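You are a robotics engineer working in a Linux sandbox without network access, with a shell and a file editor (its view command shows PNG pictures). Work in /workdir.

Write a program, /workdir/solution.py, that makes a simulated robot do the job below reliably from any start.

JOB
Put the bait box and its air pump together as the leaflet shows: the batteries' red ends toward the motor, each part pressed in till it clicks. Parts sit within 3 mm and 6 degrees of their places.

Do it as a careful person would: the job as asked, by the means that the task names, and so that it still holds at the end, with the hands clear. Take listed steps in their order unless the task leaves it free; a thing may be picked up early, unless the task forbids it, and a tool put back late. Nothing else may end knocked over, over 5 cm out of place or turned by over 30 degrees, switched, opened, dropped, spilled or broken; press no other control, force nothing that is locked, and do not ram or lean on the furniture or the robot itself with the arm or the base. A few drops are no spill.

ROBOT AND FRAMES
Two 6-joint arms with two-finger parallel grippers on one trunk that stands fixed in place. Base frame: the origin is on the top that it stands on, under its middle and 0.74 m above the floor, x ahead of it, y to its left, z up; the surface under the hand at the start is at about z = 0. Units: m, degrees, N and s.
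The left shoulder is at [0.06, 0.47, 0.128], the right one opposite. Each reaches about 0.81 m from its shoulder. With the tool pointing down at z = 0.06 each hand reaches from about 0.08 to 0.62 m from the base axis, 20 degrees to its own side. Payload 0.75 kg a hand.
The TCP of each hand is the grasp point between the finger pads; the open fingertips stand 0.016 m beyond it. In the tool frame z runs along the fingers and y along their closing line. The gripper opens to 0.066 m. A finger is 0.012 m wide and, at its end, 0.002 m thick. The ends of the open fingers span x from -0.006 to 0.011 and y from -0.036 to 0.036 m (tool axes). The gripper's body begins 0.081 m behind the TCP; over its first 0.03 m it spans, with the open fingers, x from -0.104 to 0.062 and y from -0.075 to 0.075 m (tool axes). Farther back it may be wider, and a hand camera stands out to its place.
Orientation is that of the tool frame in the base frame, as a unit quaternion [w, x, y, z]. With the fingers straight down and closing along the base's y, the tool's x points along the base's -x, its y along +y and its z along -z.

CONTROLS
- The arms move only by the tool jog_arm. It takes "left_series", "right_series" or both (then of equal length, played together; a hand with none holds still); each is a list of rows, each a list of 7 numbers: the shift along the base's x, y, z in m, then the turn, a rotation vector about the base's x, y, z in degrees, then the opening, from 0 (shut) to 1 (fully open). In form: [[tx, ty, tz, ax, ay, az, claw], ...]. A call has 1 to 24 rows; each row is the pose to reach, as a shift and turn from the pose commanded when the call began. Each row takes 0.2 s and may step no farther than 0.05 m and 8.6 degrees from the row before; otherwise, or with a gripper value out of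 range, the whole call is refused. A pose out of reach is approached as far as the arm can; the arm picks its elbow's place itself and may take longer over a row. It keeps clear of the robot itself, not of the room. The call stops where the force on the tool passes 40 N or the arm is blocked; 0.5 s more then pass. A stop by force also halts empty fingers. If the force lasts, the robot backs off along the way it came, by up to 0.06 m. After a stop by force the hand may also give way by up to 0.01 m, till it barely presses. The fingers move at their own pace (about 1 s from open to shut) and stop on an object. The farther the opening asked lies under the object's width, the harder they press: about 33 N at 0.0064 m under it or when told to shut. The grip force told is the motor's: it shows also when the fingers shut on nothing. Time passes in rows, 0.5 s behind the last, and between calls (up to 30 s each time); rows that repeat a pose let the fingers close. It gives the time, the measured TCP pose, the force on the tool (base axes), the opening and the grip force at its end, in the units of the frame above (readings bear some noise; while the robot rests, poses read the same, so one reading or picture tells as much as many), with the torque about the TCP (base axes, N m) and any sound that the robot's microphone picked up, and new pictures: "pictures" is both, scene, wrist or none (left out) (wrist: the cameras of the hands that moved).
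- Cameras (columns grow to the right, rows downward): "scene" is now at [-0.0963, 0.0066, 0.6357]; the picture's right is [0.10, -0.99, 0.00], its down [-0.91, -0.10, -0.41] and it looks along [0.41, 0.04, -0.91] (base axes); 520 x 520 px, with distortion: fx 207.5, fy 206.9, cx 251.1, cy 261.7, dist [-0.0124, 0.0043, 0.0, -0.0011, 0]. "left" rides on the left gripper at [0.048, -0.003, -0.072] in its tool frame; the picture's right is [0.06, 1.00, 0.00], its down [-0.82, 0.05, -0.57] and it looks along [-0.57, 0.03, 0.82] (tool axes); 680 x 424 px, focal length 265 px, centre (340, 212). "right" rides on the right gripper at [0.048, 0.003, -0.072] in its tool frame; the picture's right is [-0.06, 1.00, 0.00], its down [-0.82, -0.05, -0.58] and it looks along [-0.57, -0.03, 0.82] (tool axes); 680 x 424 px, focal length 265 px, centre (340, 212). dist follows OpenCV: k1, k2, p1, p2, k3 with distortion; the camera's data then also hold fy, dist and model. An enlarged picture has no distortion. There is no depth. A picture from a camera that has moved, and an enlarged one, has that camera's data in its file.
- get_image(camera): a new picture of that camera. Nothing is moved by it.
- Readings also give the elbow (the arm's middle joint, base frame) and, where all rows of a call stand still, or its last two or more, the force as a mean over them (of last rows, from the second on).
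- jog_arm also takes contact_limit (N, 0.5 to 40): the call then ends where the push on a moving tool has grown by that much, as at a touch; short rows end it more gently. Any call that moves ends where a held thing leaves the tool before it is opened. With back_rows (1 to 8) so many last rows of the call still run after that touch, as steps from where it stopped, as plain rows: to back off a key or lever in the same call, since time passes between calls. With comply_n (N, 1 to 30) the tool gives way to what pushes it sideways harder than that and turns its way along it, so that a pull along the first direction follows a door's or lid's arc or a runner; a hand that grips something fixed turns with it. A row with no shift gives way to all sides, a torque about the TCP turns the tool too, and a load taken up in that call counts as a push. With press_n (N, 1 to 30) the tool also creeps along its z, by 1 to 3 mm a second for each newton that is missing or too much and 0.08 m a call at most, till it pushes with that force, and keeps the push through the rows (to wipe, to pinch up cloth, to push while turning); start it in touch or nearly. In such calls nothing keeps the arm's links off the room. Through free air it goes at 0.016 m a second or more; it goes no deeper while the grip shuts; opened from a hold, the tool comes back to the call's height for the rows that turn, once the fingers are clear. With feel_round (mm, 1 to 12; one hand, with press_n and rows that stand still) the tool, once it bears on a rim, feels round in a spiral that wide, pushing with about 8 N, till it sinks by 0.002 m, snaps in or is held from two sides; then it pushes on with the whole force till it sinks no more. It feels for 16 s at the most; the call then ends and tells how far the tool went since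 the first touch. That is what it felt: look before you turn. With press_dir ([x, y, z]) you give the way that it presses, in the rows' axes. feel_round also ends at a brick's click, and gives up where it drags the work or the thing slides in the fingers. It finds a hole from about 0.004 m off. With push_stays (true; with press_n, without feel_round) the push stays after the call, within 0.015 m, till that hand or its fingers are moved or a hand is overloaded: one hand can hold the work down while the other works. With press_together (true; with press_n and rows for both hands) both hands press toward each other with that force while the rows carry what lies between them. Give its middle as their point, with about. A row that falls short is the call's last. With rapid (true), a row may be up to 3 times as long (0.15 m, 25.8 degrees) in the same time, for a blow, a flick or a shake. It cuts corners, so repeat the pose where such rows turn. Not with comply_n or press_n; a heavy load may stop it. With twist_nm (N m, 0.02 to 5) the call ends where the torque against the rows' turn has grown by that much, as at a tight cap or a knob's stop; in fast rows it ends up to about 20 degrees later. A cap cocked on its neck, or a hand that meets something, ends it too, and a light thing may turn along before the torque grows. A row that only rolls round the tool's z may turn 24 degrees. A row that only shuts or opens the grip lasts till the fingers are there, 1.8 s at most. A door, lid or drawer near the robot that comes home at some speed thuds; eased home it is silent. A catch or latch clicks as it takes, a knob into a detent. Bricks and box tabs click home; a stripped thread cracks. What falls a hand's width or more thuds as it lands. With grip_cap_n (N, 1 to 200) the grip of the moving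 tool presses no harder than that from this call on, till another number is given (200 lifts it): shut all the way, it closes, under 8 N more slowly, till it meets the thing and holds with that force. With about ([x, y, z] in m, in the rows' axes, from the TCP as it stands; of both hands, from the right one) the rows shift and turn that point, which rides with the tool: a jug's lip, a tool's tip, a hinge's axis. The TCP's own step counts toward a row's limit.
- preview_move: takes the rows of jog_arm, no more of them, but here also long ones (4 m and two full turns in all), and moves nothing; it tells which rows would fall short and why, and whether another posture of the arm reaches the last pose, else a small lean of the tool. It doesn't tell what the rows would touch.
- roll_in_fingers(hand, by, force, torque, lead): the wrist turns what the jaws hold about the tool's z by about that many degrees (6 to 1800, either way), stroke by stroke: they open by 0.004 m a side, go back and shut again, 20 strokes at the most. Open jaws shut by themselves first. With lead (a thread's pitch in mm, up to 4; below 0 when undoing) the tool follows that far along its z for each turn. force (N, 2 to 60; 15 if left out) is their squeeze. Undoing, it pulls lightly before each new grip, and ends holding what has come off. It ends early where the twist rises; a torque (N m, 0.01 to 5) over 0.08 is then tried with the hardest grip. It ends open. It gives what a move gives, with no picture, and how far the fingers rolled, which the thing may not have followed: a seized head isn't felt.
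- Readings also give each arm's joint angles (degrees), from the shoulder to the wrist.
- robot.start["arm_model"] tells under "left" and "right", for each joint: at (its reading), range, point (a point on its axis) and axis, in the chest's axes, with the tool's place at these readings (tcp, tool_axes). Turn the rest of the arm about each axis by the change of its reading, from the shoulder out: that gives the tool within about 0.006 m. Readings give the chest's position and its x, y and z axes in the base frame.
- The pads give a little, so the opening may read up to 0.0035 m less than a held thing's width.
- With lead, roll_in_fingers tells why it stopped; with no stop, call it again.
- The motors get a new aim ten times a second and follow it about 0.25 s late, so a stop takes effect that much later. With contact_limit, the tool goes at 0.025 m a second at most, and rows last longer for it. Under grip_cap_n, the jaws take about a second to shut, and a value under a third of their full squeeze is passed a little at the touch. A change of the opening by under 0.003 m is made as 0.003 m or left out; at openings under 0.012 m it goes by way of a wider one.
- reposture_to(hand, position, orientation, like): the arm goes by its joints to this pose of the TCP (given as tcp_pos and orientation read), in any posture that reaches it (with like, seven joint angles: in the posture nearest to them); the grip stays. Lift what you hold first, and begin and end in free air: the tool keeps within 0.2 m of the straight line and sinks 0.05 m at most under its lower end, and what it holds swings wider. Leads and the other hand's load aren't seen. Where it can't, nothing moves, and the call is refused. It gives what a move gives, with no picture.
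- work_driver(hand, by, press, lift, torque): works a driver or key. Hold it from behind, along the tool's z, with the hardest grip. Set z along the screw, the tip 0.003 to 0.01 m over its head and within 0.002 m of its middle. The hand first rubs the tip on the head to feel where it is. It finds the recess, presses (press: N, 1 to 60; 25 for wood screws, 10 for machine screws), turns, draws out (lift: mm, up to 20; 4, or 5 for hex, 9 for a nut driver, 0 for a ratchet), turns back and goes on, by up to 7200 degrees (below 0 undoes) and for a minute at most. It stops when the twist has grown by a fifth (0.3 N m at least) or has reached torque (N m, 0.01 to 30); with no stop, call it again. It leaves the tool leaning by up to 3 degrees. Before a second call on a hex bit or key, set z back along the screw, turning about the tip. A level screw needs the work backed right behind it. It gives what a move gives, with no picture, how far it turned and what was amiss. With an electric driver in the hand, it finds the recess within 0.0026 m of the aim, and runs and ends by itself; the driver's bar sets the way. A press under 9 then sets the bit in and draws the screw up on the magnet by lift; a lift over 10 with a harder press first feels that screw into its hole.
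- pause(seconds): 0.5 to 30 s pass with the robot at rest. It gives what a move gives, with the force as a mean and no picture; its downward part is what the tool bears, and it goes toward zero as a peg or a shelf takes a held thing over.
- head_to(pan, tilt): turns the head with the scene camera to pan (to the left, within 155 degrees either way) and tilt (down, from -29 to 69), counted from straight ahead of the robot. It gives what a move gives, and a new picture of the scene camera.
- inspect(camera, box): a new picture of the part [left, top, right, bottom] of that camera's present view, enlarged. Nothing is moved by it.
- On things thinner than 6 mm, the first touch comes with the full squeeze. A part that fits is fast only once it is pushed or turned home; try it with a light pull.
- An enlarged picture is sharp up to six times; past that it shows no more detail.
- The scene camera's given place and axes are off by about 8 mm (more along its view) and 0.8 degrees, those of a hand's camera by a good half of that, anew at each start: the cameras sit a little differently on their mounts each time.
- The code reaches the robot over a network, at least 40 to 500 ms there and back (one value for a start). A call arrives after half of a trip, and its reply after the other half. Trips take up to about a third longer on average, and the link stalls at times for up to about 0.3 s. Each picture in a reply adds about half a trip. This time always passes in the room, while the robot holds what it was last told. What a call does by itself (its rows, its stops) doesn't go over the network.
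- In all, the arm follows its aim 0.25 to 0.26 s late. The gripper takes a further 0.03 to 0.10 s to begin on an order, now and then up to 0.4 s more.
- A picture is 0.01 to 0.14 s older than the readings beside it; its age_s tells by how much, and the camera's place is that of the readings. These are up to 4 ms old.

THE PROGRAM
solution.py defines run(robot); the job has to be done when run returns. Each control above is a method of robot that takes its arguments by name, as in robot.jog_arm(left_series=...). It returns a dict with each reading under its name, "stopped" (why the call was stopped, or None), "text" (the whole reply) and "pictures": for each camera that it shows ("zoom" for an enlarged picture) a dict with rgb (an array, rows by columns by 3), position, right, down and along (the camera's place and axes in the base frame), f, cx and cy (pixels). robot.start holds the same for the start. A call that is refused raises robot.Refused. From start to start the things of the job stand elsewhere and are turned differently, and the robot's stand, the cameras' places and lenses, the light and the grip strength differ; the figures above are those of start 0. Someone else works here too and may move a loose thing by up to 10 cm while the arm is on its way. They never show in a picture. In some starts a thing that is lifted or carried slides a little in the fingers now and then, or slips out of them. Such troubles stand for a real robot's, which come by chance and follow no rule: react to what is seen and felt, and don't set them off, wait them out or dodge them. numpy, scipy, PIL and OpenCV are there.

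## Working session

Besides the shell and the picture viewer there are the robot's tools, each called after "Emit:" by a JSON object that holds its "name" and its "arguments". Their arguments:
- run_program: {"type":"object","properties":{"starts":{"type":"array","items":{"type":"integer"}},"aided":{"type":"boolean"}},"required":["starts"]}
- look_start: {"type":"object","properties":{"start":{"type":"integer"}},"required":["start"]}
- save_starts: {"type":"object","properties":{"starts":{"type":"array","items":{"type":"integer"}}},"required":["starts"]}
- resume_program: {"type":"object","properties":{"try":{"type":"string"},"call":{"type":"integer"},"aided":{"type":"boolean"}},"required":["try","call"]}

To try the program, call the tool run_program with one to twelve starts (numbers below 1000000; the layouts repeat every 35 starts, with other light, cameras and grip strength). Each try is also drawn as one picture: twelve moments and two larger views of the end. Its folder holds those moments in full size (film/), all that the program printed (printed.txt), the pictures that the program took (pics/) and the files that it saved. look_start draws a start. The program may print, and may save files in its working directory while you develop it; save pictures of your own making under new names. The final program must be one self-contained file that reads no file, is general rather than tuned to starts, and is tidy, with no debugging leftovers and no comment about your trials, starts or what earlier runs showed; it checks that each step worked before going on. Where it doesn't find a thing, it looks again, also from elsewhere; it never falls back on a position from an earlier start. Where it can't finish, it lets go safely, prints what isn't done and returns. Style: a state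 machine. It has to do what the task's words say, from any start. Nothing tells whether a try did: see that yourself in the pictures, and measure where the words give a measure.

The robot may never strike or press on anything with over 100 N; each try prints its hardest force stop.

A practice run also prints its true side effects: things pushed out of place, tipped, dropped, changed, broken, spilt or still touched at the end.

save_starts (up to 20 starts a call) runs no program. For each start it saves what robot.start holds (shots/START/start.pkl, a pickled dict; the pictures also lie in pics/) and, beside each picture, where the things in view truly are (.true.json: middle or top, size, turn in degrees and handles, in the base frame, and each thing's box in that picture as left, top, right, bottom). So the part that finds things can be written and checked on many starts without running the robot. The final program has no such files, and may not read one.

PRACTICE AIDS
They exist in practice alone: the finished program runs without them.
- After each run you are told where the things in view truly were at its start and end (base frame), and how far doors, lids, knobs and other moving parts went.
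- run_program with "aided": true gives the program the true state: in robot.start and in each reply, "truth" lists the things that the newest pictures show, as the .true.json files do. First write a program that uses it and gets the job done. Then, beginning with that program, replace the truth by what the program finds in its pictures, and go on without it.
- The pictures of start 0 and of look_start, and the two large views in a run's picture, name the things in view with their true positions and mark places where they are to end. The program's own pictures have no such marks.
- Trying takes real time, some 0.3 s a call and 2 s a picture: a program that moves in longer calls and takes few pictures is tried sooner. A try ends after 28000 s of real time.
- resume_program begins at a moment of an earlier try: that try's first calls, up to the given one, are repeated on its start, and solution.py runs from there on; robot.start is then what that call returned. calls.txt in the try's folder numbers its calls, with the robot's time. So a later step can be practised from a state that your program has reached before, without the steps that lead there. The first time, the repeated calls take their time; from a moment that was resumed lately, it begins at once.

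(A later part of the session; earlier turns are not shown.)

```bash
cd /workdir && cat src/i_cell.py && cat src/g_plan.py
```

```text
# ---------------------------------------------------------------- the table as the robot knows it

POSES = {
    'box': turned([pose()], range(0, 180, 15)),
    'lid': turned([pose()]),
    'pump': turned([*RESTS['pump'], pose(0.02 * Z, turn(-90 * DEG * X))]),
    'cover': turned([pose()], range(0, 180, 15)),
    'plug': [pose()],
    'battery': turned(RESTS['battery']),
    'pipe': turned([IN_STAND]),
}
ANYWHERE = spread((20 * MM, 20 * MM, 0.2 * MM), (0.15 * DEG, 0.15 * DEG, 5 * DEG))
LET_GO = spread((2 * MM, 2 * MM, 1.5 * MM), 2 * DEG)
LAID_DOWN = spread((2 * MM, 2 * MM, 0.4 * MM), (0.3 * DEG, 0.3 * DEG, 2 * DEG))
CLICKED = spread(0.8 * MM, (0.8 * DEG, 0.8 * DEG, 1.5 * DEG))
JOSTLED = spread((1.5 * MM, 1.5 * MM, 0), (0, 0, 1 * DEG))
GRIPPED = spread(2 * MM, 2.5 * DEG)
SLIDING = spread((1.5 * MM, 0.3 * MM, 1.5 * MM), (0.7 * DEG, 4 * DEG, 0.7 * DEG))
ASTRAY = spread(5 * MM, 6 * DEG)
LID_TOP = 92 * MM
TILES = (((0.04, 0.64), (-0.24, 0.24)), ((0.04, 0.64), (0.12, 0.56)), ((0.04, 0.64), (-0.50, -0.08)))
STATIONS = (((0.26, 0.30, 0.27), -50), ((0.28, 0.17, 0.25), -100), ((0.36, 0.25, 0.26), -10))
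LOOKOUTS = (((0.45, 0.30, 0.22), -90), ((0.16, 0.16, 0.25), -90), ((0.26, 0.10, 0.23), -50), ((0.45, 0.40, 0.22), -30))
PARKED = ((0.30, 0.47, 0.28), 0)


class Cell:
    """The things on the table, the ways to see them, and the arms' ways between them."""

    def __init__(self, robot):
        self.rig = Rig(robot)
        names = 'box lid pump cover plug battery battery pipe stand leaflet'.split()
        self.things = [Thing(self.rig.belief, name) for name in names]
        self.box, self.lid, *_, self.pipe, self.stand, self.leaflet = self.things
        self.parts = self.things[:-2]
        for part in self.parts:
            part.pivot = HOLDS[part.name][0].frame[:3, 3] * (part is not self.box)
        self.stand.hang(self.pipe, inverse(IN_STAND), EXACT)
        self.abroad = list(self.rig.arms)

    def named(self, name):
        return [thing for thing in self.things if thing.name == name]

    def bodies(self, *left_out):
        return [thing.body for thing in self.things if thing.root.found and thing not in left_out] + FIXTURES

    def marker(self, thing):
        """The part by which a thing is best known: a closed box shows mostly its lid."""
        return self.lid if thing is self.box and self.lid.seated else thing

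    def seat_of(self, part):
        """The part that has the seat for this one."""
        return self.named(SEATS[part.name][0])[0]

    def lose(self, part):
        part.put(None, part.frame, ANYWHERE)
        part.found, part.seated = False, False

    def missing(self):
        return [part for part in self.parts if part.root is part and not part.found]

    def study(self, view):
        """Fit the known parts to a view; tells for each if it is there, or None if the view can't tell."""
        verdicts = dict.fromkeys(self.parts)
        for part in self.parts * 2:
            if part.root.found and verdicts[part] is None:
                verdicts[part] = self.rig.measure(part, part.body, view, self.bodies(part))
                part.doubted = part.doubted if verdicts[part] is None else not verdicts[part]
        return verdicts

    def refit(self, part, view, witness=None):
        """Try to find a part that has slid or tilted from where it was believed to be; None if the view can't tell.

        A witness is another view that shows the part; it has to agree.
        """
        view.frame, pivot, others = view.camera.frame, carry(part.frame, part.pivot), self.bodies(part)
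        axis = next((arm.tool for arm in self.rig.arms if arm.load is part), part).frame[:3, 1]
        mount = pose(-pivot) @ part.frame

        def fitted(start, doubt, picture):
            return fit([part.body.at(start @ mount)], start, np.linalg.inv(doubt), [picture], others)

        fits = [fitted(pose(pivot, turn(angle * DEG * axis)), ASTRAY, view) for angle in (0, 15, -15, 30, -30)]
        best = max(fits, key=lambda result: result.share * result.length)
        if best.share < 0.7 or best.length < max(0.06, 1.2 * bulk(part.body).radius):
            return False
        if axis @ np.linalg.inv(best.evidence + np.linalg.inv(ASTRAY))[3:, 3:] @ axis > (2.5 * DEG) ** 2:
            return None
        if witness and fitted(best.frame, GRIPPED, witness).share < 0.65:
            return False
        part.put(part.parent, best.frame @ mount, ASTRAY)
        part.doubted = not self.rig.measure(part, part.body, view, others, search=False)
        return not part.doubted

    def locate(self, thing, view, level=0.0, closer=True):
        """Look for a thing that rests at a level anywhere in a view, and more closely if the view cuts it off."""
        marker = self.marker(thing)
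        riders = [other for other in self.things if other.root is thing and other is not marker]
        group = [other.body.at(inverse(marker.frame) @ other.frame) for other in (marker, *riders)]
        view.frame = view.camera.frame
        rests = [shifted(rest, level * Z) for rest in (POSES[thing.name] if marker is thing else turned([marker.seat]))]
        frame = Search(view, group, rests, self.bodies()).best()
        if frame is None or (level and self.lid.body.distance(frame[:3, 3]) > 0.025):
            return
        shell = marker.body.at(frame).shell()
        if view.shows(view.project(shell)[0]).mean() < 0.9:
            if closer and view.camera is self.rig.scene:
                self.locate(thing, self.rig.scene_view(shell, margin=20), level, closer=False)
            return
        if marker is self.box and frame[:3, 0] @ thing.frame[:3, 0] < 0:
            frame = frame @ pose(axes=turn(np.pi * Z))
        thing.hang(None, frame @ inverse(marker.frame) @ thing.frame, ANYWHERE + (thing is self.pipe) * LET_GO)
        thing.found, marker.doubted = True, False
        share = 0.8 if thing is self.pipe else 0.6
        thing.found = bool(self.rig.measure(marker, marker.body, view, self.bodies(marker), share, search=False))

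    def locate_leaflet(self):
        self.rig.overview.frame = self.rig.scene.frame
        self.leaflet.put(None, find_leaflet(self.rig.overview), EXACT)
        self.leaflet.found = True

    def locate_fallen_pipe(self, view):
        """Look for the pipe in any attitude, in a hand's view and from above at once."""
        pipe = self.pipe
        for ray in blue_rays(view):
            views = [view, self.rig.scene_view(ray, margin=45)]
            if (frame := find_fallen_pipe(views, ray, self.bodies())) is not None:
                pipe.hang(None, frame, ASTRAY)
                verdicts = [self.rig.measure(pipe, pipe.body, view, self.bodies(), search=False) for view in views]
                pipe.found, pipe.doubted = any(verdicts), False
                return

    def locate_on_box(self, part, view):
        """Look for a part that has fallen into its seat, onto it or onto the lid."""
        for rise in (0.002, 0.012):
            part.hang(self.seat_of(part), shifted(part.seat, rise * Z), ASTRAY)
            if self.refit(part, view):
                part.found = True
                return
        self.lose(part)
        if self.lid.seated:
            self.locate(part, view, LID_TOP)

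    def discover(self, view):
        for part in self.missing():
            self.locate(part, view)
            if not part.found and part.seat is not None and self.box.found:
                self.locate_on_box(part, view)
        if not self.pipe.root.found and self.stand.parent is None and view.camera is not self.rig.scene:
            self.locate_fallen_pipe(view)

    def scan(self):
        """Go over the whole table with the scene camera, for parts that have gone and for missing ones."""
        views = [self.rig.scene_view(np.array([(x, y, 0) for x in xs for y in ys]), margin=0) for xs, ys in TILES]
        for view in views:
            self.study(view)
        for part in self.parts:
            part.found &= part.parent is not None or not self.marker(part).doubted
        for view in views:
            self.discover(view)

    def overhead(self, *things):
        return self.rig.scene_view(np.vstack([thing.body.shell() for thing in things]))

    def look(self, arm, part, *others):
        """Study a part by a hand's camera and, together with other things, from above; look harder if it isn't there.

        The view that shows more of the part comes first, for the other one is more easily misread.
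        """
        views = sorted((self.rig.hand_view(arm), self.overhead(part, *others)),
                       key=lambda view: -visible_edges(view, [part.body], self.bodies(part)).extent)
        studies = [self.study(view) for view in views]
        amiss = arm.load is part and not any(study[part] for study in studies)
        for view, study, other, other_study in zip(views, studies, views[::-1], studies[::-1]):
            if study[part] is False or amiss:
                found = self.refit(part, view, other if other_study[part] else None)
                if found is not False:
                    study[part] = found
                if found:
                    self.rig.measure(part, part.body, other, self.bodies(part))
                    break
        weight = (None, False, True).index
        verdicts = {thing: max((study[thing] for study in studies), key=weight) for thing in self.parts}
        for thing, verdict in verdicts.items():
            thing.doubted &= not verdict
        return verdicts

    def travel(self, arm, goal, then=None):
        """Bring a hand to the goal, if the robot allows that and the pose that is to follow."""
        postures = route(arm, goal, self.bodies(arm.load))
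        if then is not None and not arm.reaches([*postures, arm.posture_for(then)]):
            arm.shunned.append((then, np.inf))
            raise OutOfReach(f'the {arm.side} arm would fall short')
        if arm not in self.abroad:
            self.abroad.append(arm)
        arm.drive(postures)
        if arm.load:
            arm.load.loosen(SLIDING)

    def station(self, arm, position, yaw):
        """A pose given for the left arm, or its mirror image for the right one."""
        side = np.sign(arm.kinematics.shoulder[1])
        return pose(np.array(position) * (1, side, 1), pointing(side * yaw * DEG))

    def make_way(self, working=None):
        """Park the arms that are not at work."""
        for arm in [arm for arm in self.abroad if arm is not working]:
            self.travel(arm, self.station(arm, *PARKED))
            self.abroad.remove(arm)

    def tour(self, arm, stations):
        """Views of the table from those stations that the hand can safely take."""
        self.make_way(arm)
        for goal in (self.station(arm, *station) for station in stations):
            if np.isfinite(strain(arm, goal)) and arm_clearance(arm, goal, hand_balls(OPEN), self.bodies()) > 0.02:
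                with suppress(OutOfReach):
                    self.travel(arm, goal, then=goal)
                    yield self.rig.hand_view(arm)

    def calibrate(self, arm):
        """Learn where the hand's camera sits from the fingertips, and the joints' errors from the parts."""
        for view in self.tour(arm, STATIONS):
            if not np.any(arm.camera.colour_cast):
                view.balance()
            mask, view.masked = view.masked, 0 * view.masked
            self.rig.measure(arm.tool, Body('fingers', arm.fingers(), arm.tool.frame), view, [], share=0.8)
            view.masked = mask
            self.study(view)
            self.discover(view)


# ---------------------------------------------------------------- holds and seats, in mm

PAD = np.array([3, 0, 8]) * MM
STAND_OFF = pose(-0.07 * Z)
LEANS = (0, 15, -15, 30, -30, 42, -42)
HAND_POINTS, HAND_CORNERS = Body('hand', HAND).shell(0.02), Body('hand', HAND).corners()


def hand_balls(*openings):
    """Centres and radii of balls that cover the hand with its fingers at these openings, in the tool's frame."""
    fingers = np.vstack([Finger(side, opening).shell() for side in (1, -1) for opening in openings])
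    return np.vstack([np.c_[fingers, np.zeros(len(fingers))], np.c_[HAND_POINTS, np.full(len(HAND_POINTS), 0.006)]])


@dataclass(eq=False)
class Hold:
    """The tool's pose in a part's frame, the width between the fingers, and how far they open to come and go."""
    frame: np.ndarray
    width: float
    opening: float
    lift: float = 0.045
    toll: float = 0.0

    def __post_init__(self):
        self.balls = hand_balls(self.width, self.opening)


def holds(pad, closing, width, leans=LEANS, towards=-Z, spare=20, **rest):
    """Holds with the pads at a point, leaned about the closing line, with the hand either way round."""
    result = []
    for lean, side in itertools.product(leans, (1, -1)):
        fingers = turn(lean * DEG * closing) @ towards
        axes = np.c_[np.cross(side * closing, fingers), side * closing, fingers]
        frame = pose(np.array(pad) * MM - axes @ PAD, axes)
        result.append(Hold(frame, width * MM, min((width + spare) * MM, OPEN), **rest))
    return result


def presses(x, y, z, yaws=range(0, 180, 30), opening=0):
    """Holds with the fingertips on a spot."""
    return [hold for yaw in yaws for hold in holds((x, y, z + 8), turn(yaw * DEG * Z) @ Y, opening, LEANS[:3], spare=0)]


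def seats(x, y, z, yaws=(0,)):
    return np.array([pose(np.array([x, y, z]) * MM, turn(yaw * DEG * Z)) for yaw in yaws])


HOLDS = {
    'box': holds((0, 66, 70), Y, 8) + holds((0, -66, 70), Y, 8),
    'lid': holds((10, -14, 26), X, 12),
    'pump': holds((54, 0, 28), Y, 40) + holds((61, 11, 41), X, 42, (-33, -39, -45, -51, -57))
            + holds((48, 8, 22), Z, 44, (0, 20, -20), towards=-Y),
    'battery': holds((0, 0, 0), Y, 26) + holds((0, 0, 0), X, 50, toll=0.5),
    'cover': holds((0, 0, 20), Y, 40),
    'pipe': holds((0, 58, 132), X, 14, lift=0.08)
            + [hold for side in (1, -1) for hold in (
                *holds((3.5 * side, 0, 96), side * Y, 6, (35, 45, 55, 90, 125, 135, 145), lift=0.08, toll=5),
                *holds((3.5 * side, 0, 60), side * Y, 6, (55, 90, 125), toll=5),
                *holds((3 * side, 0, 12), side * Y, 16, (55, 90, 125), toll=5),
                *holds((3 * side, 15, 133), Z, 14, (0, 20, -20, 45, -45), towards=-side * X, toll=1),
                *holds((3 * side, 64, 126), Z, 28, (0, 30, -30), towards=-side * X, toll=2))],
    'plug': [hold for yaw in range(0, 180, 30) for hold in holds((0, 0, 22), turn(yaw * DEG * Z) @ X, 21.5, LEANS[:5])],
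}
PRESSES = {'lid': presses(10, -6, 38), 'pump': presses(3, 0, 10), 'battery': presses(0, 0, 12.4, [0], opening=8),
           'cover': presses(0, 0, 33.5), 'pipe': presses(0, 66, 140), 'plug': presses(0, 0, 29)}
SEATS = {
    'lid': ('box', [seats(0, 0, 78, (0, 180))]),
    'pump': ('lid', [seats(0, 38, 14)]),
    'battery': ('pump', [seats(5.5, 0, 23), seats(-49.5, 0, 23)]),
    'cover': ('pump', [seats(-22, 0, 10, (0, 180))]),
    'pipe': ('pump', [seats(61, -66, -68)]),
    'plug': ('lid', [seats(-52, -26, 6, range(0, 360, 30))]),
}
IN_STAND = pose(0.0088 * Z, turn(-3 * DEG * X))
RESTS = {'pump': [pose(), pose(0.02 * Z, turn(90 * DEG * X))], 'battery': [pose(0.013 * Z)],
         'pipe': [*(pose((-0.08 * side, 0, 0.008), turn(side * 90 * DEG * Y)) for side in (1, -1)),
                  pose(0.14 * Z, turn(np.pi * Y))]}
RELAY, HOPELESS = 2.0, 50.0
GRAZE = 3 * MM  # how much lower than the top of the table a fingertip may be aimed
SHRUG = np.array([0, -1, 0, 0, 1, 0]) * DEG
LOW_THINGS = Body('low things', [block(OTHER, (-100, 800), (-600, 600), (-40, 40))])
RELAY_GRID = np.arange(0.12, 0.46, 0.05), np.arange(-0.33, 0.34, 0.055), range(0, 360, 30)
SITE_GRID = np.arange(0.15, 0.33, 0.025), np.arange(-0.15, 0.11, 0.025), range(0, 180, 15)


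# ---------------------------------------------------------------- planning

def clearance(points, radii, bodies, table=True, ample=0.04):
    """The least gap, up to an ample one, that balls round the points of each row leave to the table and the bodies."""
    flat, reach = points.reshape(-1, 3), ample + np.max(radii)
    x, y, z = flat.T.copy()
    gaps = z + GRAZE if table else np.full(len(flat), reach)
    for body in bodies:
        low, high = body.corners().min(0) - reach, body.corners().max(0) + reach
        near = np.nonzero((x > low[0]) & (x < high[0]) & (y > low[1]) & (y < high[1]) & (z < high[2]))[0]
        if len(near):
            gaps[near] = np.minimum(gaps[near], body.distance(flat[near]))
    return np.minimum((gaps.reshape(points.shape[:-1]) - radii).min(-1), ample)


def arm_clearance(arm, tools, balls, bodies):
    """The gap that the forearm, and balls that ride on the tool, leave at each tool pose."""
    elbows, wrists = arm.kinematics.forearm(tools)
    forearm = np.stack([elbows + share * (wrists - elbows) for share in np.linspace(0.4, 1, 5)], -2)
    return np.minimum(clearance(carry(tools, balls[..., :3]), balls[..., 3], bodies), clearance(forearm, 0.045, bodies))


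def strain(arm, tools):
    """How awkward these tool poses are for an arm; infinite where it can't take them."""
    angles, spare = arm.kinematics.solve(tools)
    low, high = arm.kinematics.limits.T
    room = np.minimum(angles - low, high - angles) / DEG - (5, 5, 0, 14, 9, 14)
    lean = np.arccos(np.clip(-tools[..., 2, 2], -1, 1)) / DEG
    cost = (lean / 35) ** 2 + (np.maximum(0.07 - spare, 0) / 0.035) ** 2 + (angles[..., 3] / (70 * DEG)) ** 2
    cost += (np.maximum(1 - room / 12, 0) ** 2).sum(-1) + (np.maximum(40 - angles[..., 4] / DEG, 0) / 15) ** 2
    for frame, toll in arm.shunned:
        near = norm(tools[..., :3, 3] - frame[:3, 3]) < 0.03
        aligned = (tools[..., :3, :3] * frame[:3, :3]).sum((-1, -2)) > 2.95
        cost += np.where(near & aligned, toll, 0)
    able = (spare > 0.012) & (room > 0).all(-1) & (angles[..., 4] > 15 * DEG) & (np.abs(angles[..., 3]) < 100 * DEG)
    return np.where(able & (lean < 62) & (np.abs(tools[..., 2, 1]) < 0.35), cost, np.inf)


def effort(arms, choices, frames, bodies=()):
    """The cost of taking or setting down a part, indexed by arm, by the part's pose and by hold.

    It covers the hand in touch, standing off and lifted, and how near it comes to any bodies given.
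    """
    tools = np.array(frames)[:, None] @ np.array([hold.frame for hold in choices])
    stations = np.array([tools, tools @ STAND_OFF, np.array([pose(hold.lift * Z) for hold in choices]) @ tools])
    costs = np.array([strain(arm, stations).max(0) for arm in arms]) + [hold.toll for hold in choices]
    costs[:, (tools[..., 2, :3] @ HAND_CORNERS.T).min(-1) + tools[..., 2, 3] < 0.007] = np.inf
    for arm, table in zip(arms, costs) if bodies else ():
        able = np.nonzero(np.isfinite(table))
        if len(able[0]):
            balls = np.array([hold.balls for hold in choices])[able[1]]
            gaps = arm_clearance(arm, stations[:, able[0], able[1]], balls, bodies).min(0)
            table[able] += np.where(gaps > 0.001, (np.maximum(0.012 - gaps, 0) / 0.008) ** 2, np.inf)
    return costs


@dataclass
class Transfer:
    """One arm carries a part to a goal in one hold."""
    cost: float = np.inf
    arm: Arm = None
    hold: Hold = None
    goal: np.ndarray = None


def cheapest(arms, choices, costs, goals):
    a, g, h = np.unravel_index(costs.argmin(), costs.shape)
    return Transfer(costs[a, g, h], arms[a], choices[h], goals[g]) if np.isfinite(costs.min()) else Transfer()


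def free_places(name, bodies, xs, ys, yaws):
    """Resting poses of a part on a grid that leave a gap to all bodies, and a cost for narrow gaps."""
    grid = itertools.product(xs, ys, yaws, RESTS.get(name, [pose()]))
    frames = np.array([pose((x, y, 0), turn(yaw * DEG * Z)) @ rest for x, y, yaw, rest in grid])
    shell = Body(name, SHAPES[name]).shell(0.03)
    gaps = clearance(carry(frames, shell), 0, bodies, table=False, ample=0.06)
    return frames[gaps > 0.015], ((0.06 - gaps[gaps > 0.015]) / 0.025) ** 2


def relay_costs(there, tolls, finish):
    """By arm, place and hold: the cost of setting a part down and going on from there, in up to three more holds."""
    for _ in range(3):
        costs = there + ((there + finish).min((0, 2)) + tolls + RELAY)[:, None]
        finish = np.minimum(finish, costs.min(1, keepdims=True, initial=np.inf) + RELAY)
    return costs


def next_transfer(arms, name, source, goals, bodies):
    """The transfer that brings a part to one of its goals or, if that is easier, to a place on the way."""
    choices = HOLDS[name]
    take, put = (effort(arms, choices, frames, bodies) for frames in ([source], goals))
    direct = cheapest(arms, choices, take + put, goals)
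    if direct.cost < take.min() + put.min() + RELAY + 1 or np.isinf(take.min() + put.min()):
        return direct
    places, tolls = free_places(name, bodies, *RELAY_GRID)
    finish = put.min(1, keepdims=True)
    rough = relay_costs(effort(arms, choices, places), tolls, finish)
    ranks = np.argsort(rough, axis=1)[:, :6]
    likely = np.unique(ranks[np.isfinite(np.take_along_axis(rough, ranks, 1))])
    if not len(likely):
        return direct
    costs = relay_costs(effort(arms, choices, places[likely], bodies), tolls[likely], finish)
    return min(direct, cheapest(arms, choices, take + costs, places[likely]), key=lambda transfer: transfer.cost)


def seats_on(lids, name, slot=0):
    """The poses that a part may end in, for each pose that the lid may end in."""
    if name == 'lid':
        return lids[:, None]
    parent, slots = SEATS[name]
    return seats_on(lids, parent)[:, :1] @ slots[slot]


def outlook(arms, lids, parts):
    """For each pose that the lid might end in, a rough cost of bringing the parts there."""
    total = np.zeros(len(lids))
    for part in parts:
        choices, goals = HOLDS[part.name], np.swapaxes(seats_on(lids, part.name), 0, 1)[:2]
        take = effort(arms, choices, [part.frame])
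        put = np.min([effort(arms, choices, frames) for frames in goals], 0)
        by_relay = np.inf if part.name == 'pipe' else put.min((0, 2)) + RELAY + 2
        total += np.minimum(np.minimum((take + put).min((0, 2)), by_relay), HOPELESS)
        if part.name not in ('lid', 'pipe'):
            grip = carry(part.frame, choices[0].frame[:3, 3])
            local = np.einsum('kji,kj->ki', lids[:, :3, :3], grip - lids[:, :3, 3])
            total += (np.maximum(0.11 - SHAPES['box'][0].distance(local * (1, 1, 0)), 0) / 0.035) ** 2
    return total


def rehearsal(arms, lid, parts, others):
    """The full cost of bringing the parts, in their order, to a lid that ends at this pose."""
    built, total = [Body('box', SHAPES['box'], shifted(lid, -lid[2, 3] * Z))], 0
    for k, part in enumerate(parts):
        goals = seats_on(lid[None], part.name, sum(body.name == part.name for body in built))[0]
        transfer = next_transfer(arms, part.name, part.frame, goals, [*others, *built, *parts[k + 1:]])
        total += min(transfer.cost, HOPELESS)
        built.append(part.at(goals[0]))
    return total


def best_site(arms, box, parts, others, movable):
    """Where the box should stand for the work: a transfer, which has no arm if it can stay, and the lid's seat."""
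    bodies = [*parts, *others]
    places, tolls = free_places('box', bodies, *SITE_GRID)
    places, tolls = np.concatenate([[box], places]), np.r_[0, tolls + 5 + 4 * norm(places[:, :3, 3] - box[:3, 3])]
    lid_seats = SEATS['lid'][1][0]
    costs = np.array([tolls + outlook(arms, places @ seat, parts) for seat in lid_seats])
    take = effort(arms, HOLDS['box'], [box], bodies)
    tried = []
    for side, k in zip(*np.unravel_index(np.argsort(costs, axis=None), costs.shape)):
        lid, transfer = places[k] @ lid_seats[side], Transfer(0, goal=box)
        if len(tried) > 7 or any(cost < costs[side, k] + 12 for cost, *_ in tried):
            break
        if k and (not movable or any(norm(difference(lid, other) * AS_LENGTH) < 0.05 for *_, other in tried)):
            continue
        if k:
            goals = places[k] @ seats(0, 0, 0, (0, 180))
            transfer = cheapest(arms, HOLDS['box'], take + effort(arms, HOLDS['box'], goals, bodies), goals)
        if transfer.cost < 5:
            tried.append((tolls[k] + rehearsal(arms, lid, parts, others), transfer, lid))
    _, transfer, lid = min(tried, key=lambda trial: trial[0])
    return transfer, inverse(transfer.goal) @ lid


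def spaced(arm, corners):
    """Postures along straight lines in joint space, about one row of a jog apart."""
    postures = []
    for first, last in zip(corners, corners[1:]):
        tools = [arm.links_at(first + share * (last - first))[-1] for share in np.linspace(0, 1, 9)]
        steps = np.array([difference(after, before) for before, after in zip(tools, tools[1:])])
        count = int(8 * max(norm(steps[:, :3]).max() / 0.03, norm(steps[:, 3:]).max() / (6.5 * DEG)) + 0.98)
        postures += [first + (last - first) * (k + 1) / count for k in range(count)]
    return postures or [corners[-1]]


def ways_up(arm, angles):
    """Ways that lead up from a posture, straight at first and then from the shoulder, each with its height."""
    low, high = arm.kinematics.limits.T
    low, high = np.minimum(low + 0.1, angles), np.maximum(high - 0.1, angles)
    for rise, shrug in ((0, 0), (0, 8), (0, 18), (0, 32), (0.06, 0), (0.06, 18), (0.12, 0), (0.12, 18)):
        above, spare = arm.kinematics.solve(shifted(arm.kinematics.tool(angles), rise * Z))
        if spare > 0.03 or not rise:
            yield rise + 0.006 * shrug, [angles, *np.clip([above, above + shrug * SHRUG], low, high)]


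def route(arm, goal, bodies):
    """Postures that bring the tool to the goal, going as high as it takes to keep clear."""
    balls = hand_balls(arm.read('grip_width'))
    if arm.load:
        balls = np.vstack([balls, np.pad(arm.load.body.at(arm.load.place).shell(), ((0, 0), (0, 1)))])

    def gaps(tools):
        return np.array([arm_clearance(arm, np.array(tools), balls, group) for group in (bodies, [LOW_THINGS])]).T

    end_gaps, best, best_slack = gaps([arm.tool.frame, goal]), None, -np.inf
    pairs = itertools.product(ways_up(arm, arm.angles), ways_up(arm, arm.posture_for(goal)))
    for (_, out), (_, back) in sorted(pairs, key=lambda pair: pair[0][0] + pair[1][0]):
        postures = spaced(arm, out + back[::-1])
        ramp = 0.004 * np.arange(len(postures))[:, None]
        need = np.minimum(0.03, np.minimum(end_gaps[0] + ramp, end_gaps[1] + ramp[::-1]))
        found = gaps([arm.links_at(angles)[-1] for angles in postures])
        slack = ((found - need) / (np.maximum(need, 0) + 0.01)).min()
        if slack > best_slack:
            best, best_slack = postures, slack
        if slack > -0.12:
            break
    return best
```

```bash
cd /workdir && cat ex/hook.py && cat ex/lg.sh && cat mk.sh && grep -n "STATE\|==" runs/025_start108/log.txt | head -120
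```

```text
# ===== development hooks
import pickle, time, builtins, traceback
np.set_printoptions(precision=2, suppress=True, linewidth=220)
U = np.r_[[MM] * 3, [DEG] * 3]
NAMES = {'bait box': 'box', 'bait box lid': 'lid', 'air pump': 'pump', 'battery': 'battery', 'battery cover': 'cover', 'air pipe': 'pipe', 'hatch plug': 'plug'}
DEV = dict(n=0, calls=0, truth=None, notes=[])
def log(*a):
    with open('log.txt', 'a') as f: builtins.print(*a, file=f)
def print(*a):
    log(*a); builtins.print(*a)
def rest(name, t):
    c = np.array(t['centre']); R = turn(t['yaw'] * DEG * Z)
    if name == 'pump': R = R @ turn(90 * DEG * X); return pose(c - R @ [0, 0, 0.0275], R)
    if name == 'battery': return pose(c, R)
    if name == 'pipe': R = R @ turn(-3 * DEG * X); return pose(c - R @ [0, 0.0325, 0.07], R)
    return pose(c * [1, 1, 0], R)
def overlay(view, bodies, others=()):
    im = view.rgb.copy()
    for b in bodies:
        e = visible_edges(view, [b], [o for o in [*bodies, *others] if o is not b])
        if len(e.points) == 0: continue
        pix, out, sc = e.projected(); off, s = e.candidates(5)
        ok = ((np.abs(off) < 2.2 * np.hypot(.5, .2 * MM * sc)[:, None]) & (s > .15)).any(1)
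        for p, k in zip(pix, ok): cv2.circle(im, tuple(np.rint(p * 8).astype(int)), 8, (0, 255, 255) if k else (255, 0, 255), -1, cv2.LINE_AA, 3)
    return im
_fit = fit
def fit(bodies, frame, prior, *a, **k):
    r = _fit(bodies, frame, prior, *a, **k); d = difference(r.frame, frame)
    DEV['fit'] = '%.2f/%d d%.1f,%.1f x%d' % (r.share, r.length / MM, norm(d[:3]) / MM, norm(d[3:]) / DEG, d @ prior @ d); return r
_measure = Rig.measure
def measure(self, link, body, *a, **k):
    r = _measure(self, link, body, *a, **k)
    if k.get('again') is False: DEV['notes'].append('AGAIN')
    elif r is not None: DEV['notes'].append('%s%s %s' % ('' if r else 'NO-', body.name[:4], DEV['fit']))
    return r
Rig.measure = measure
def dump(self, view):
    DEV['n'] += 1; view.frame = view.camera.frame
    cam = next((a.side for a in self.rig.arms if a.camera is view.camera), 'scene')
    log('  look %d %s:' % (DEV['n'], cam), '; '.join(DEV['notes'])); DEV['notes'] = []
    shown = [t for t in self.things if t.root.found]
    cv2.imwrite('o%03d.jpg' % DEV['n'], overlay(view, [t.body for t in shown], FIXTURES)[..., ::-1], [1, 88])
    pickle.dump(dict(rgb=cv2.imencode('.png', view.rgb)[1], focal=view.focal, centre=view.centre, frame=view.frame, masked=cv2.imencode('.png', view.masked)[1], cam=cam, things=[(t.name, t.frame) for t in shown],
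                     tools={a.side: (a.tool.frame, a.read('grip_width')) for a in self.rig.arms}, robot=[(b.name, b.frame) for b in view.robot], truth=DEV['truth']), open('o%03d.pkl' % DEV['n'], 'wb'))
_study = Cell.study
def study(self, view, *a, **k):
    fits = _study(self, view, *a, **k); dump(self, view); return fits
Cell.study = study
_call = Rig.call
def call(self, control, **arguments):
    reply = _call(self, control, **arguments); DEV['calls'] += 1
    if reply.get('truth'): DEV['truth'] = reply['truth']
    extra = {k: v for k, v in reply.items() if k not in self.robot.start and k not in ('truth',) and 'allow a turn' not in k and 'mean force' not in k}
    opts = {k: v for k, v in arguments.items() if not k.endswith('_series') and k not in ('camera', 'box')}
    if control == 'jog_arm' and (extra or reply['stopped'] or opts):
        side = 'left' if 'left_series' in arguments else 'right'
        log('  call %d t%.0f' % (DEV['calls'], reply['clock']), {k: np.round(v, 2).tolist() for k, v in opts.items()}, 'stopped:', reply['stopped'], extra, 'F', reply[side + '_force'], 'w', reply[side + '_grip_width'])
    return reply
Rig.call = call
_settle = Arm.settle
def settle(self, goal, *a, **k):
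    n = DEV['calls']; e0 = difference(self.tool.frame, goal) / U; r = _settle(self, goal, *a, **k)
    log('  settle', DEV['calls'] - n, e0.round(1), '->', (difference(self.tool.frame, goal) / U).round(1)); return r
Arm.settle = settle
_drive = Arm.drive
def drive(self, postures, push=None):
    r = _drive(self, postures, push)
    if DEV.get('sink') is not None: log('    push', None if push is None else round(push, 1), (difference(self.tool.frame, DEV['sink']) / U).round(1), self.read('force'), self.read('grip_width'))
    return r
Arm.drive = drive
_sink = Arm.sink
def sink(self, goal, *a, **k):
    DEV['sink'] = goal
    try: return _sink(self, goal, *a, **k)
    finally: DEV['sink'] = None
Arm.sink = sink
def show_truth():
    log('  TRUTH', '; '.join('%s %s y%d t%d' % (t['name'], np.round(np.array(t['centre']) / MM).astype(int), t['yaw'], t['tilt']) for t in DEV['truth'] or [] if t['name'] in NAMES))

def fmt(f): return '%s/%s' % (np.round(f[:3, 3] / MM).astype(int), np.round(turn_vector(f[:3, :3]) / DEG).astype(int))
_locate = Cell.locate
def locate(self, thing, view, *a, **k):
    t0 = time.time(); r = _locate(self, thing, view, *a, **k)
    log('  locate', thing.name, thing.found and fmt(thing.frame), '%.1fs' % (time.time() - t0)); 
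    if thing.found or thing.name in DEV.setdefault('once', set()): dump(self, view)
    if thing.found: DEV.setdefault('once', set()).add(thing.name)
    return r
Cell.locate = locate
_refit = Cell.refit
def refit(self, part, view, *a):
    f = part.frame; r = _refit(self, part, view, *a); log('  refit', part.name, r, (difference(part.frame, f) / U).round(1)); dump(self, view); DEV['story'].append('refit' + '-+'[bool(r)]); return r
Cell.refit = refit
DEV['story'] = []
_watch = Job.watch
def watch(self, *a, **k):
    r = _watch(self, *a, **k); s, t = misfit(self.part, self.target)
    log('  misfit', (s / MM).round(1), (t / DEG).round(1), 'in hand', (difference(inverse(self.part.place), self.hold.frame) / U).round(1), 'w', self.arm.read('grip_width')); return r
Job.watch = watch
_draw = Job.note_catch
def note_catch(self, *a):
    s, t = misfit(self.part, self.target); DEV['story'].append('catch%d' % round(s[2] / MM)); return _draw(self, *a)
Job.note_catch = note_catch
def wrap(name):
    method = getattr(Job, name)
    def wrapped(self):
        what = self.part.name if self.part else ''
        log('==', name.upper(), what, self.arm.side if self.arm else '', 'call', DEV['calls'], 't %.0f' % self.rig.readings['clock'], ('dodge %s' % (best_dodge(self.catches) / U[[0, 1, 5]])) if name == 'insert' and self.catches else '')
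        if name == 'take':
            log('  hold', HOLDS[what].index(self.hold), 'from', fmt(self.part.frame), 'to', fmt(self.goal), 'seat' if self.part.seat is not None else 'table')
            DEV['story'].append('| %s(%s%d)' % (what, self.arm.side[0], HOLDS[what].index(self.hold)))
        elif name not in ('choose', 'carry', 'check', 'survey', 'insert', 'push'): DEV['story'].append(name)
        try: state = method(self)
        except Trouble as e:
            log('  TROUBLE', e); DEV['story'].append('!%s!' % str(e)[:70]); raise
        if name == 'check':
            s, t = misfit(self.part, self.target); log('  checked', self.part.seated, self.rig.clicks > self.clicks, (s / MM).round(1), (t / DEG).round(1))
        if name in ('check', 'set_down', 'search', 'survey'): show_truth()
        return state
    setattr(Job, name, wrapped)
for _state in State:
    if _state is not State.DONE: wrap(_state.name.lower())
def run(robot):
    job = Job(robot)
    try: job.run()
    except Exception: print(traceback.format_exc()[-1500:])
    print(' '.join(k + ('' if n < 2 else 'x%d' % n) for k, n in ((k, len(list(g))) for k, g in itertools.groupby(DEV['story'])))[-900:], 'calls', DEV['calls'])
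#!/bin/bash
# usage: lg.sh run_dir 'pattern' nth lines [looks]
L=runs/$1/log.txt; n=$(grep -n "$2" $L | sed -n "${3}p" | cut -d: -f1)
tail -n +$n $L | { if [ -z "$5" ]; then grep -v "^  look"; else cat; fi; } | cut -c1-${W:-170} | awk '/^    push/{if($2!="None")p=$0; c++; next} {if(c){print p " (" c ")"; c=0} print}' | head -$4
#!/bin/bash
# usage: mk.sh [extra files]  -> solution.py from src plus extras
cat src/*.py "$@" > solution.py && python3 -c "import ast;ast.parse(open('solution.py').read())" && wc -l solution.py
1:== SURVEY   call 0 t 0 
31:== CHOOSE   call 26 t 43 
32:== TAKE box left call 26 t 43 
42:== CARRY box left call 42 t 66 
43:== SET_DOWN box left call 44 t 68 
56:== CHOOSE box left call 59 t 81 
57:== TAKE lid left call 59 t 81 
67:== CARRY lid left call 78 t 103 
71:== INSERT lid left call 82 t 108 
89:== INSERT lid left call 102 t 123 
90:== PUSH lid left call 102 t 123 
107:== CHECK lid left call 120 t 138 
112:== PRESS lid left call 122 t 138 
131:== CHECK lid left call 145 t 159 
136:== PRESS lid left call 147 t 159 
155:== CHECK lid left call 170 t 180 
160:== CHOOSE lid left call 172 t 180 
162:== SEARCH lid left call 173 t 180 
211:== CHECK lid left call 215 t 232 
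216:== CHOOSE lid left call 217 t 232 
218:== TAKE lid left call 218 t 232 
226:== INSERT lid left call 231 t 254 
242:== INSERT lid left call 249 t 266 
243:== PUSH lid left call 249 t 266 
256:== CHECK lid left call 263 t 279 
261:== CHOOSE lid left call 265 t 279 
263:== TAKE pump right call 266 t 279 
273:== CARRY pump right call 284 t 302 
277:== INSERT pump right call 289 t 309 
294:== INSERT pump right call 304 t 320 
295:== PUSH pump right call 304 t 320 
318:== CHECK pump right call 328 t 342 
323:== PRESS pump right call 330 t 342 
343:== CHECK pump right call 355 t 367 
348:== CHOOSE pump right call 357 t 367 
349:== TAKE battery right call 357 t 367 
359:== CARRY battery right call 372 t 383 
363:== INSERT battery right call 377 t 391 
382:== INSERT battery right call 399 t 411 dodge [-0.17  0.07 -0.12]
398:== INSERT battery right call 416 t 424 dodge [-0.17  0.07 -0.12]
399:== PUSH battery right call 416 t 424 
411:== RECOVER battery right call 426 t 435 
412:== CHOOSE battery right call 428 t 438 
413:== TAKE battery left call 428 t 438 
421:== INSERT battery left call 444 t 459 
446:== INSERT battery left call 465 t 476 dodge [ 0.13 -0.04  0.1 ]
472:== INSERT battery left call 483 t 492 dodge [ 0.14 -0.07 -0.09]
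494:== INSERT battery left call 499 t 506 dodge [-0.15 -0.08 -0.06]
513:== INSERT battery left call 524 t 527 dodge [ 0.22 -0.1  -0.05]
532:== INSERT battery left call 545 t 545 dodge [-0.05  0.09  0.06]
554:== INSERT battery left call 572 t 567 dodge [-0.14  0.14 -0.04]
567:== RECOVER battery left call 590 t 583 
568:== CHECK battery left call 593 t 587 
581:== SEARCH battery left call 599 t 594 
660:== CHOOSE battery left call 645 t 656 
663:== SEARCH battery left call 647 t 656 
742:== CHOOSE battery left call 695 t 716 
745:== SEARCH battery left call 697 t 716 
786:== CHOOSE battery left call 727 t 752 
788:== SEARCH battery left call 728 t 752 
827:== CHOOSE battery left call 758 t 787 
829:== SEARCH battery left call 759 t 787 
906:== CHOOSE battery left call 807 t 847 
909:== SEARCH battery left call 809 t 847 
950:== CHOOSE battery left call 839 t 882 
952:== SEARCH battery left call 840 t 882 
991:== CHOOSE battery left call 870 t 917 
993:== SEARCH battery left call 871 t 917 
1032:== CHOOSE battery left call 901 t 952 
1034:== FINISH battery left call 902 t 952 
```

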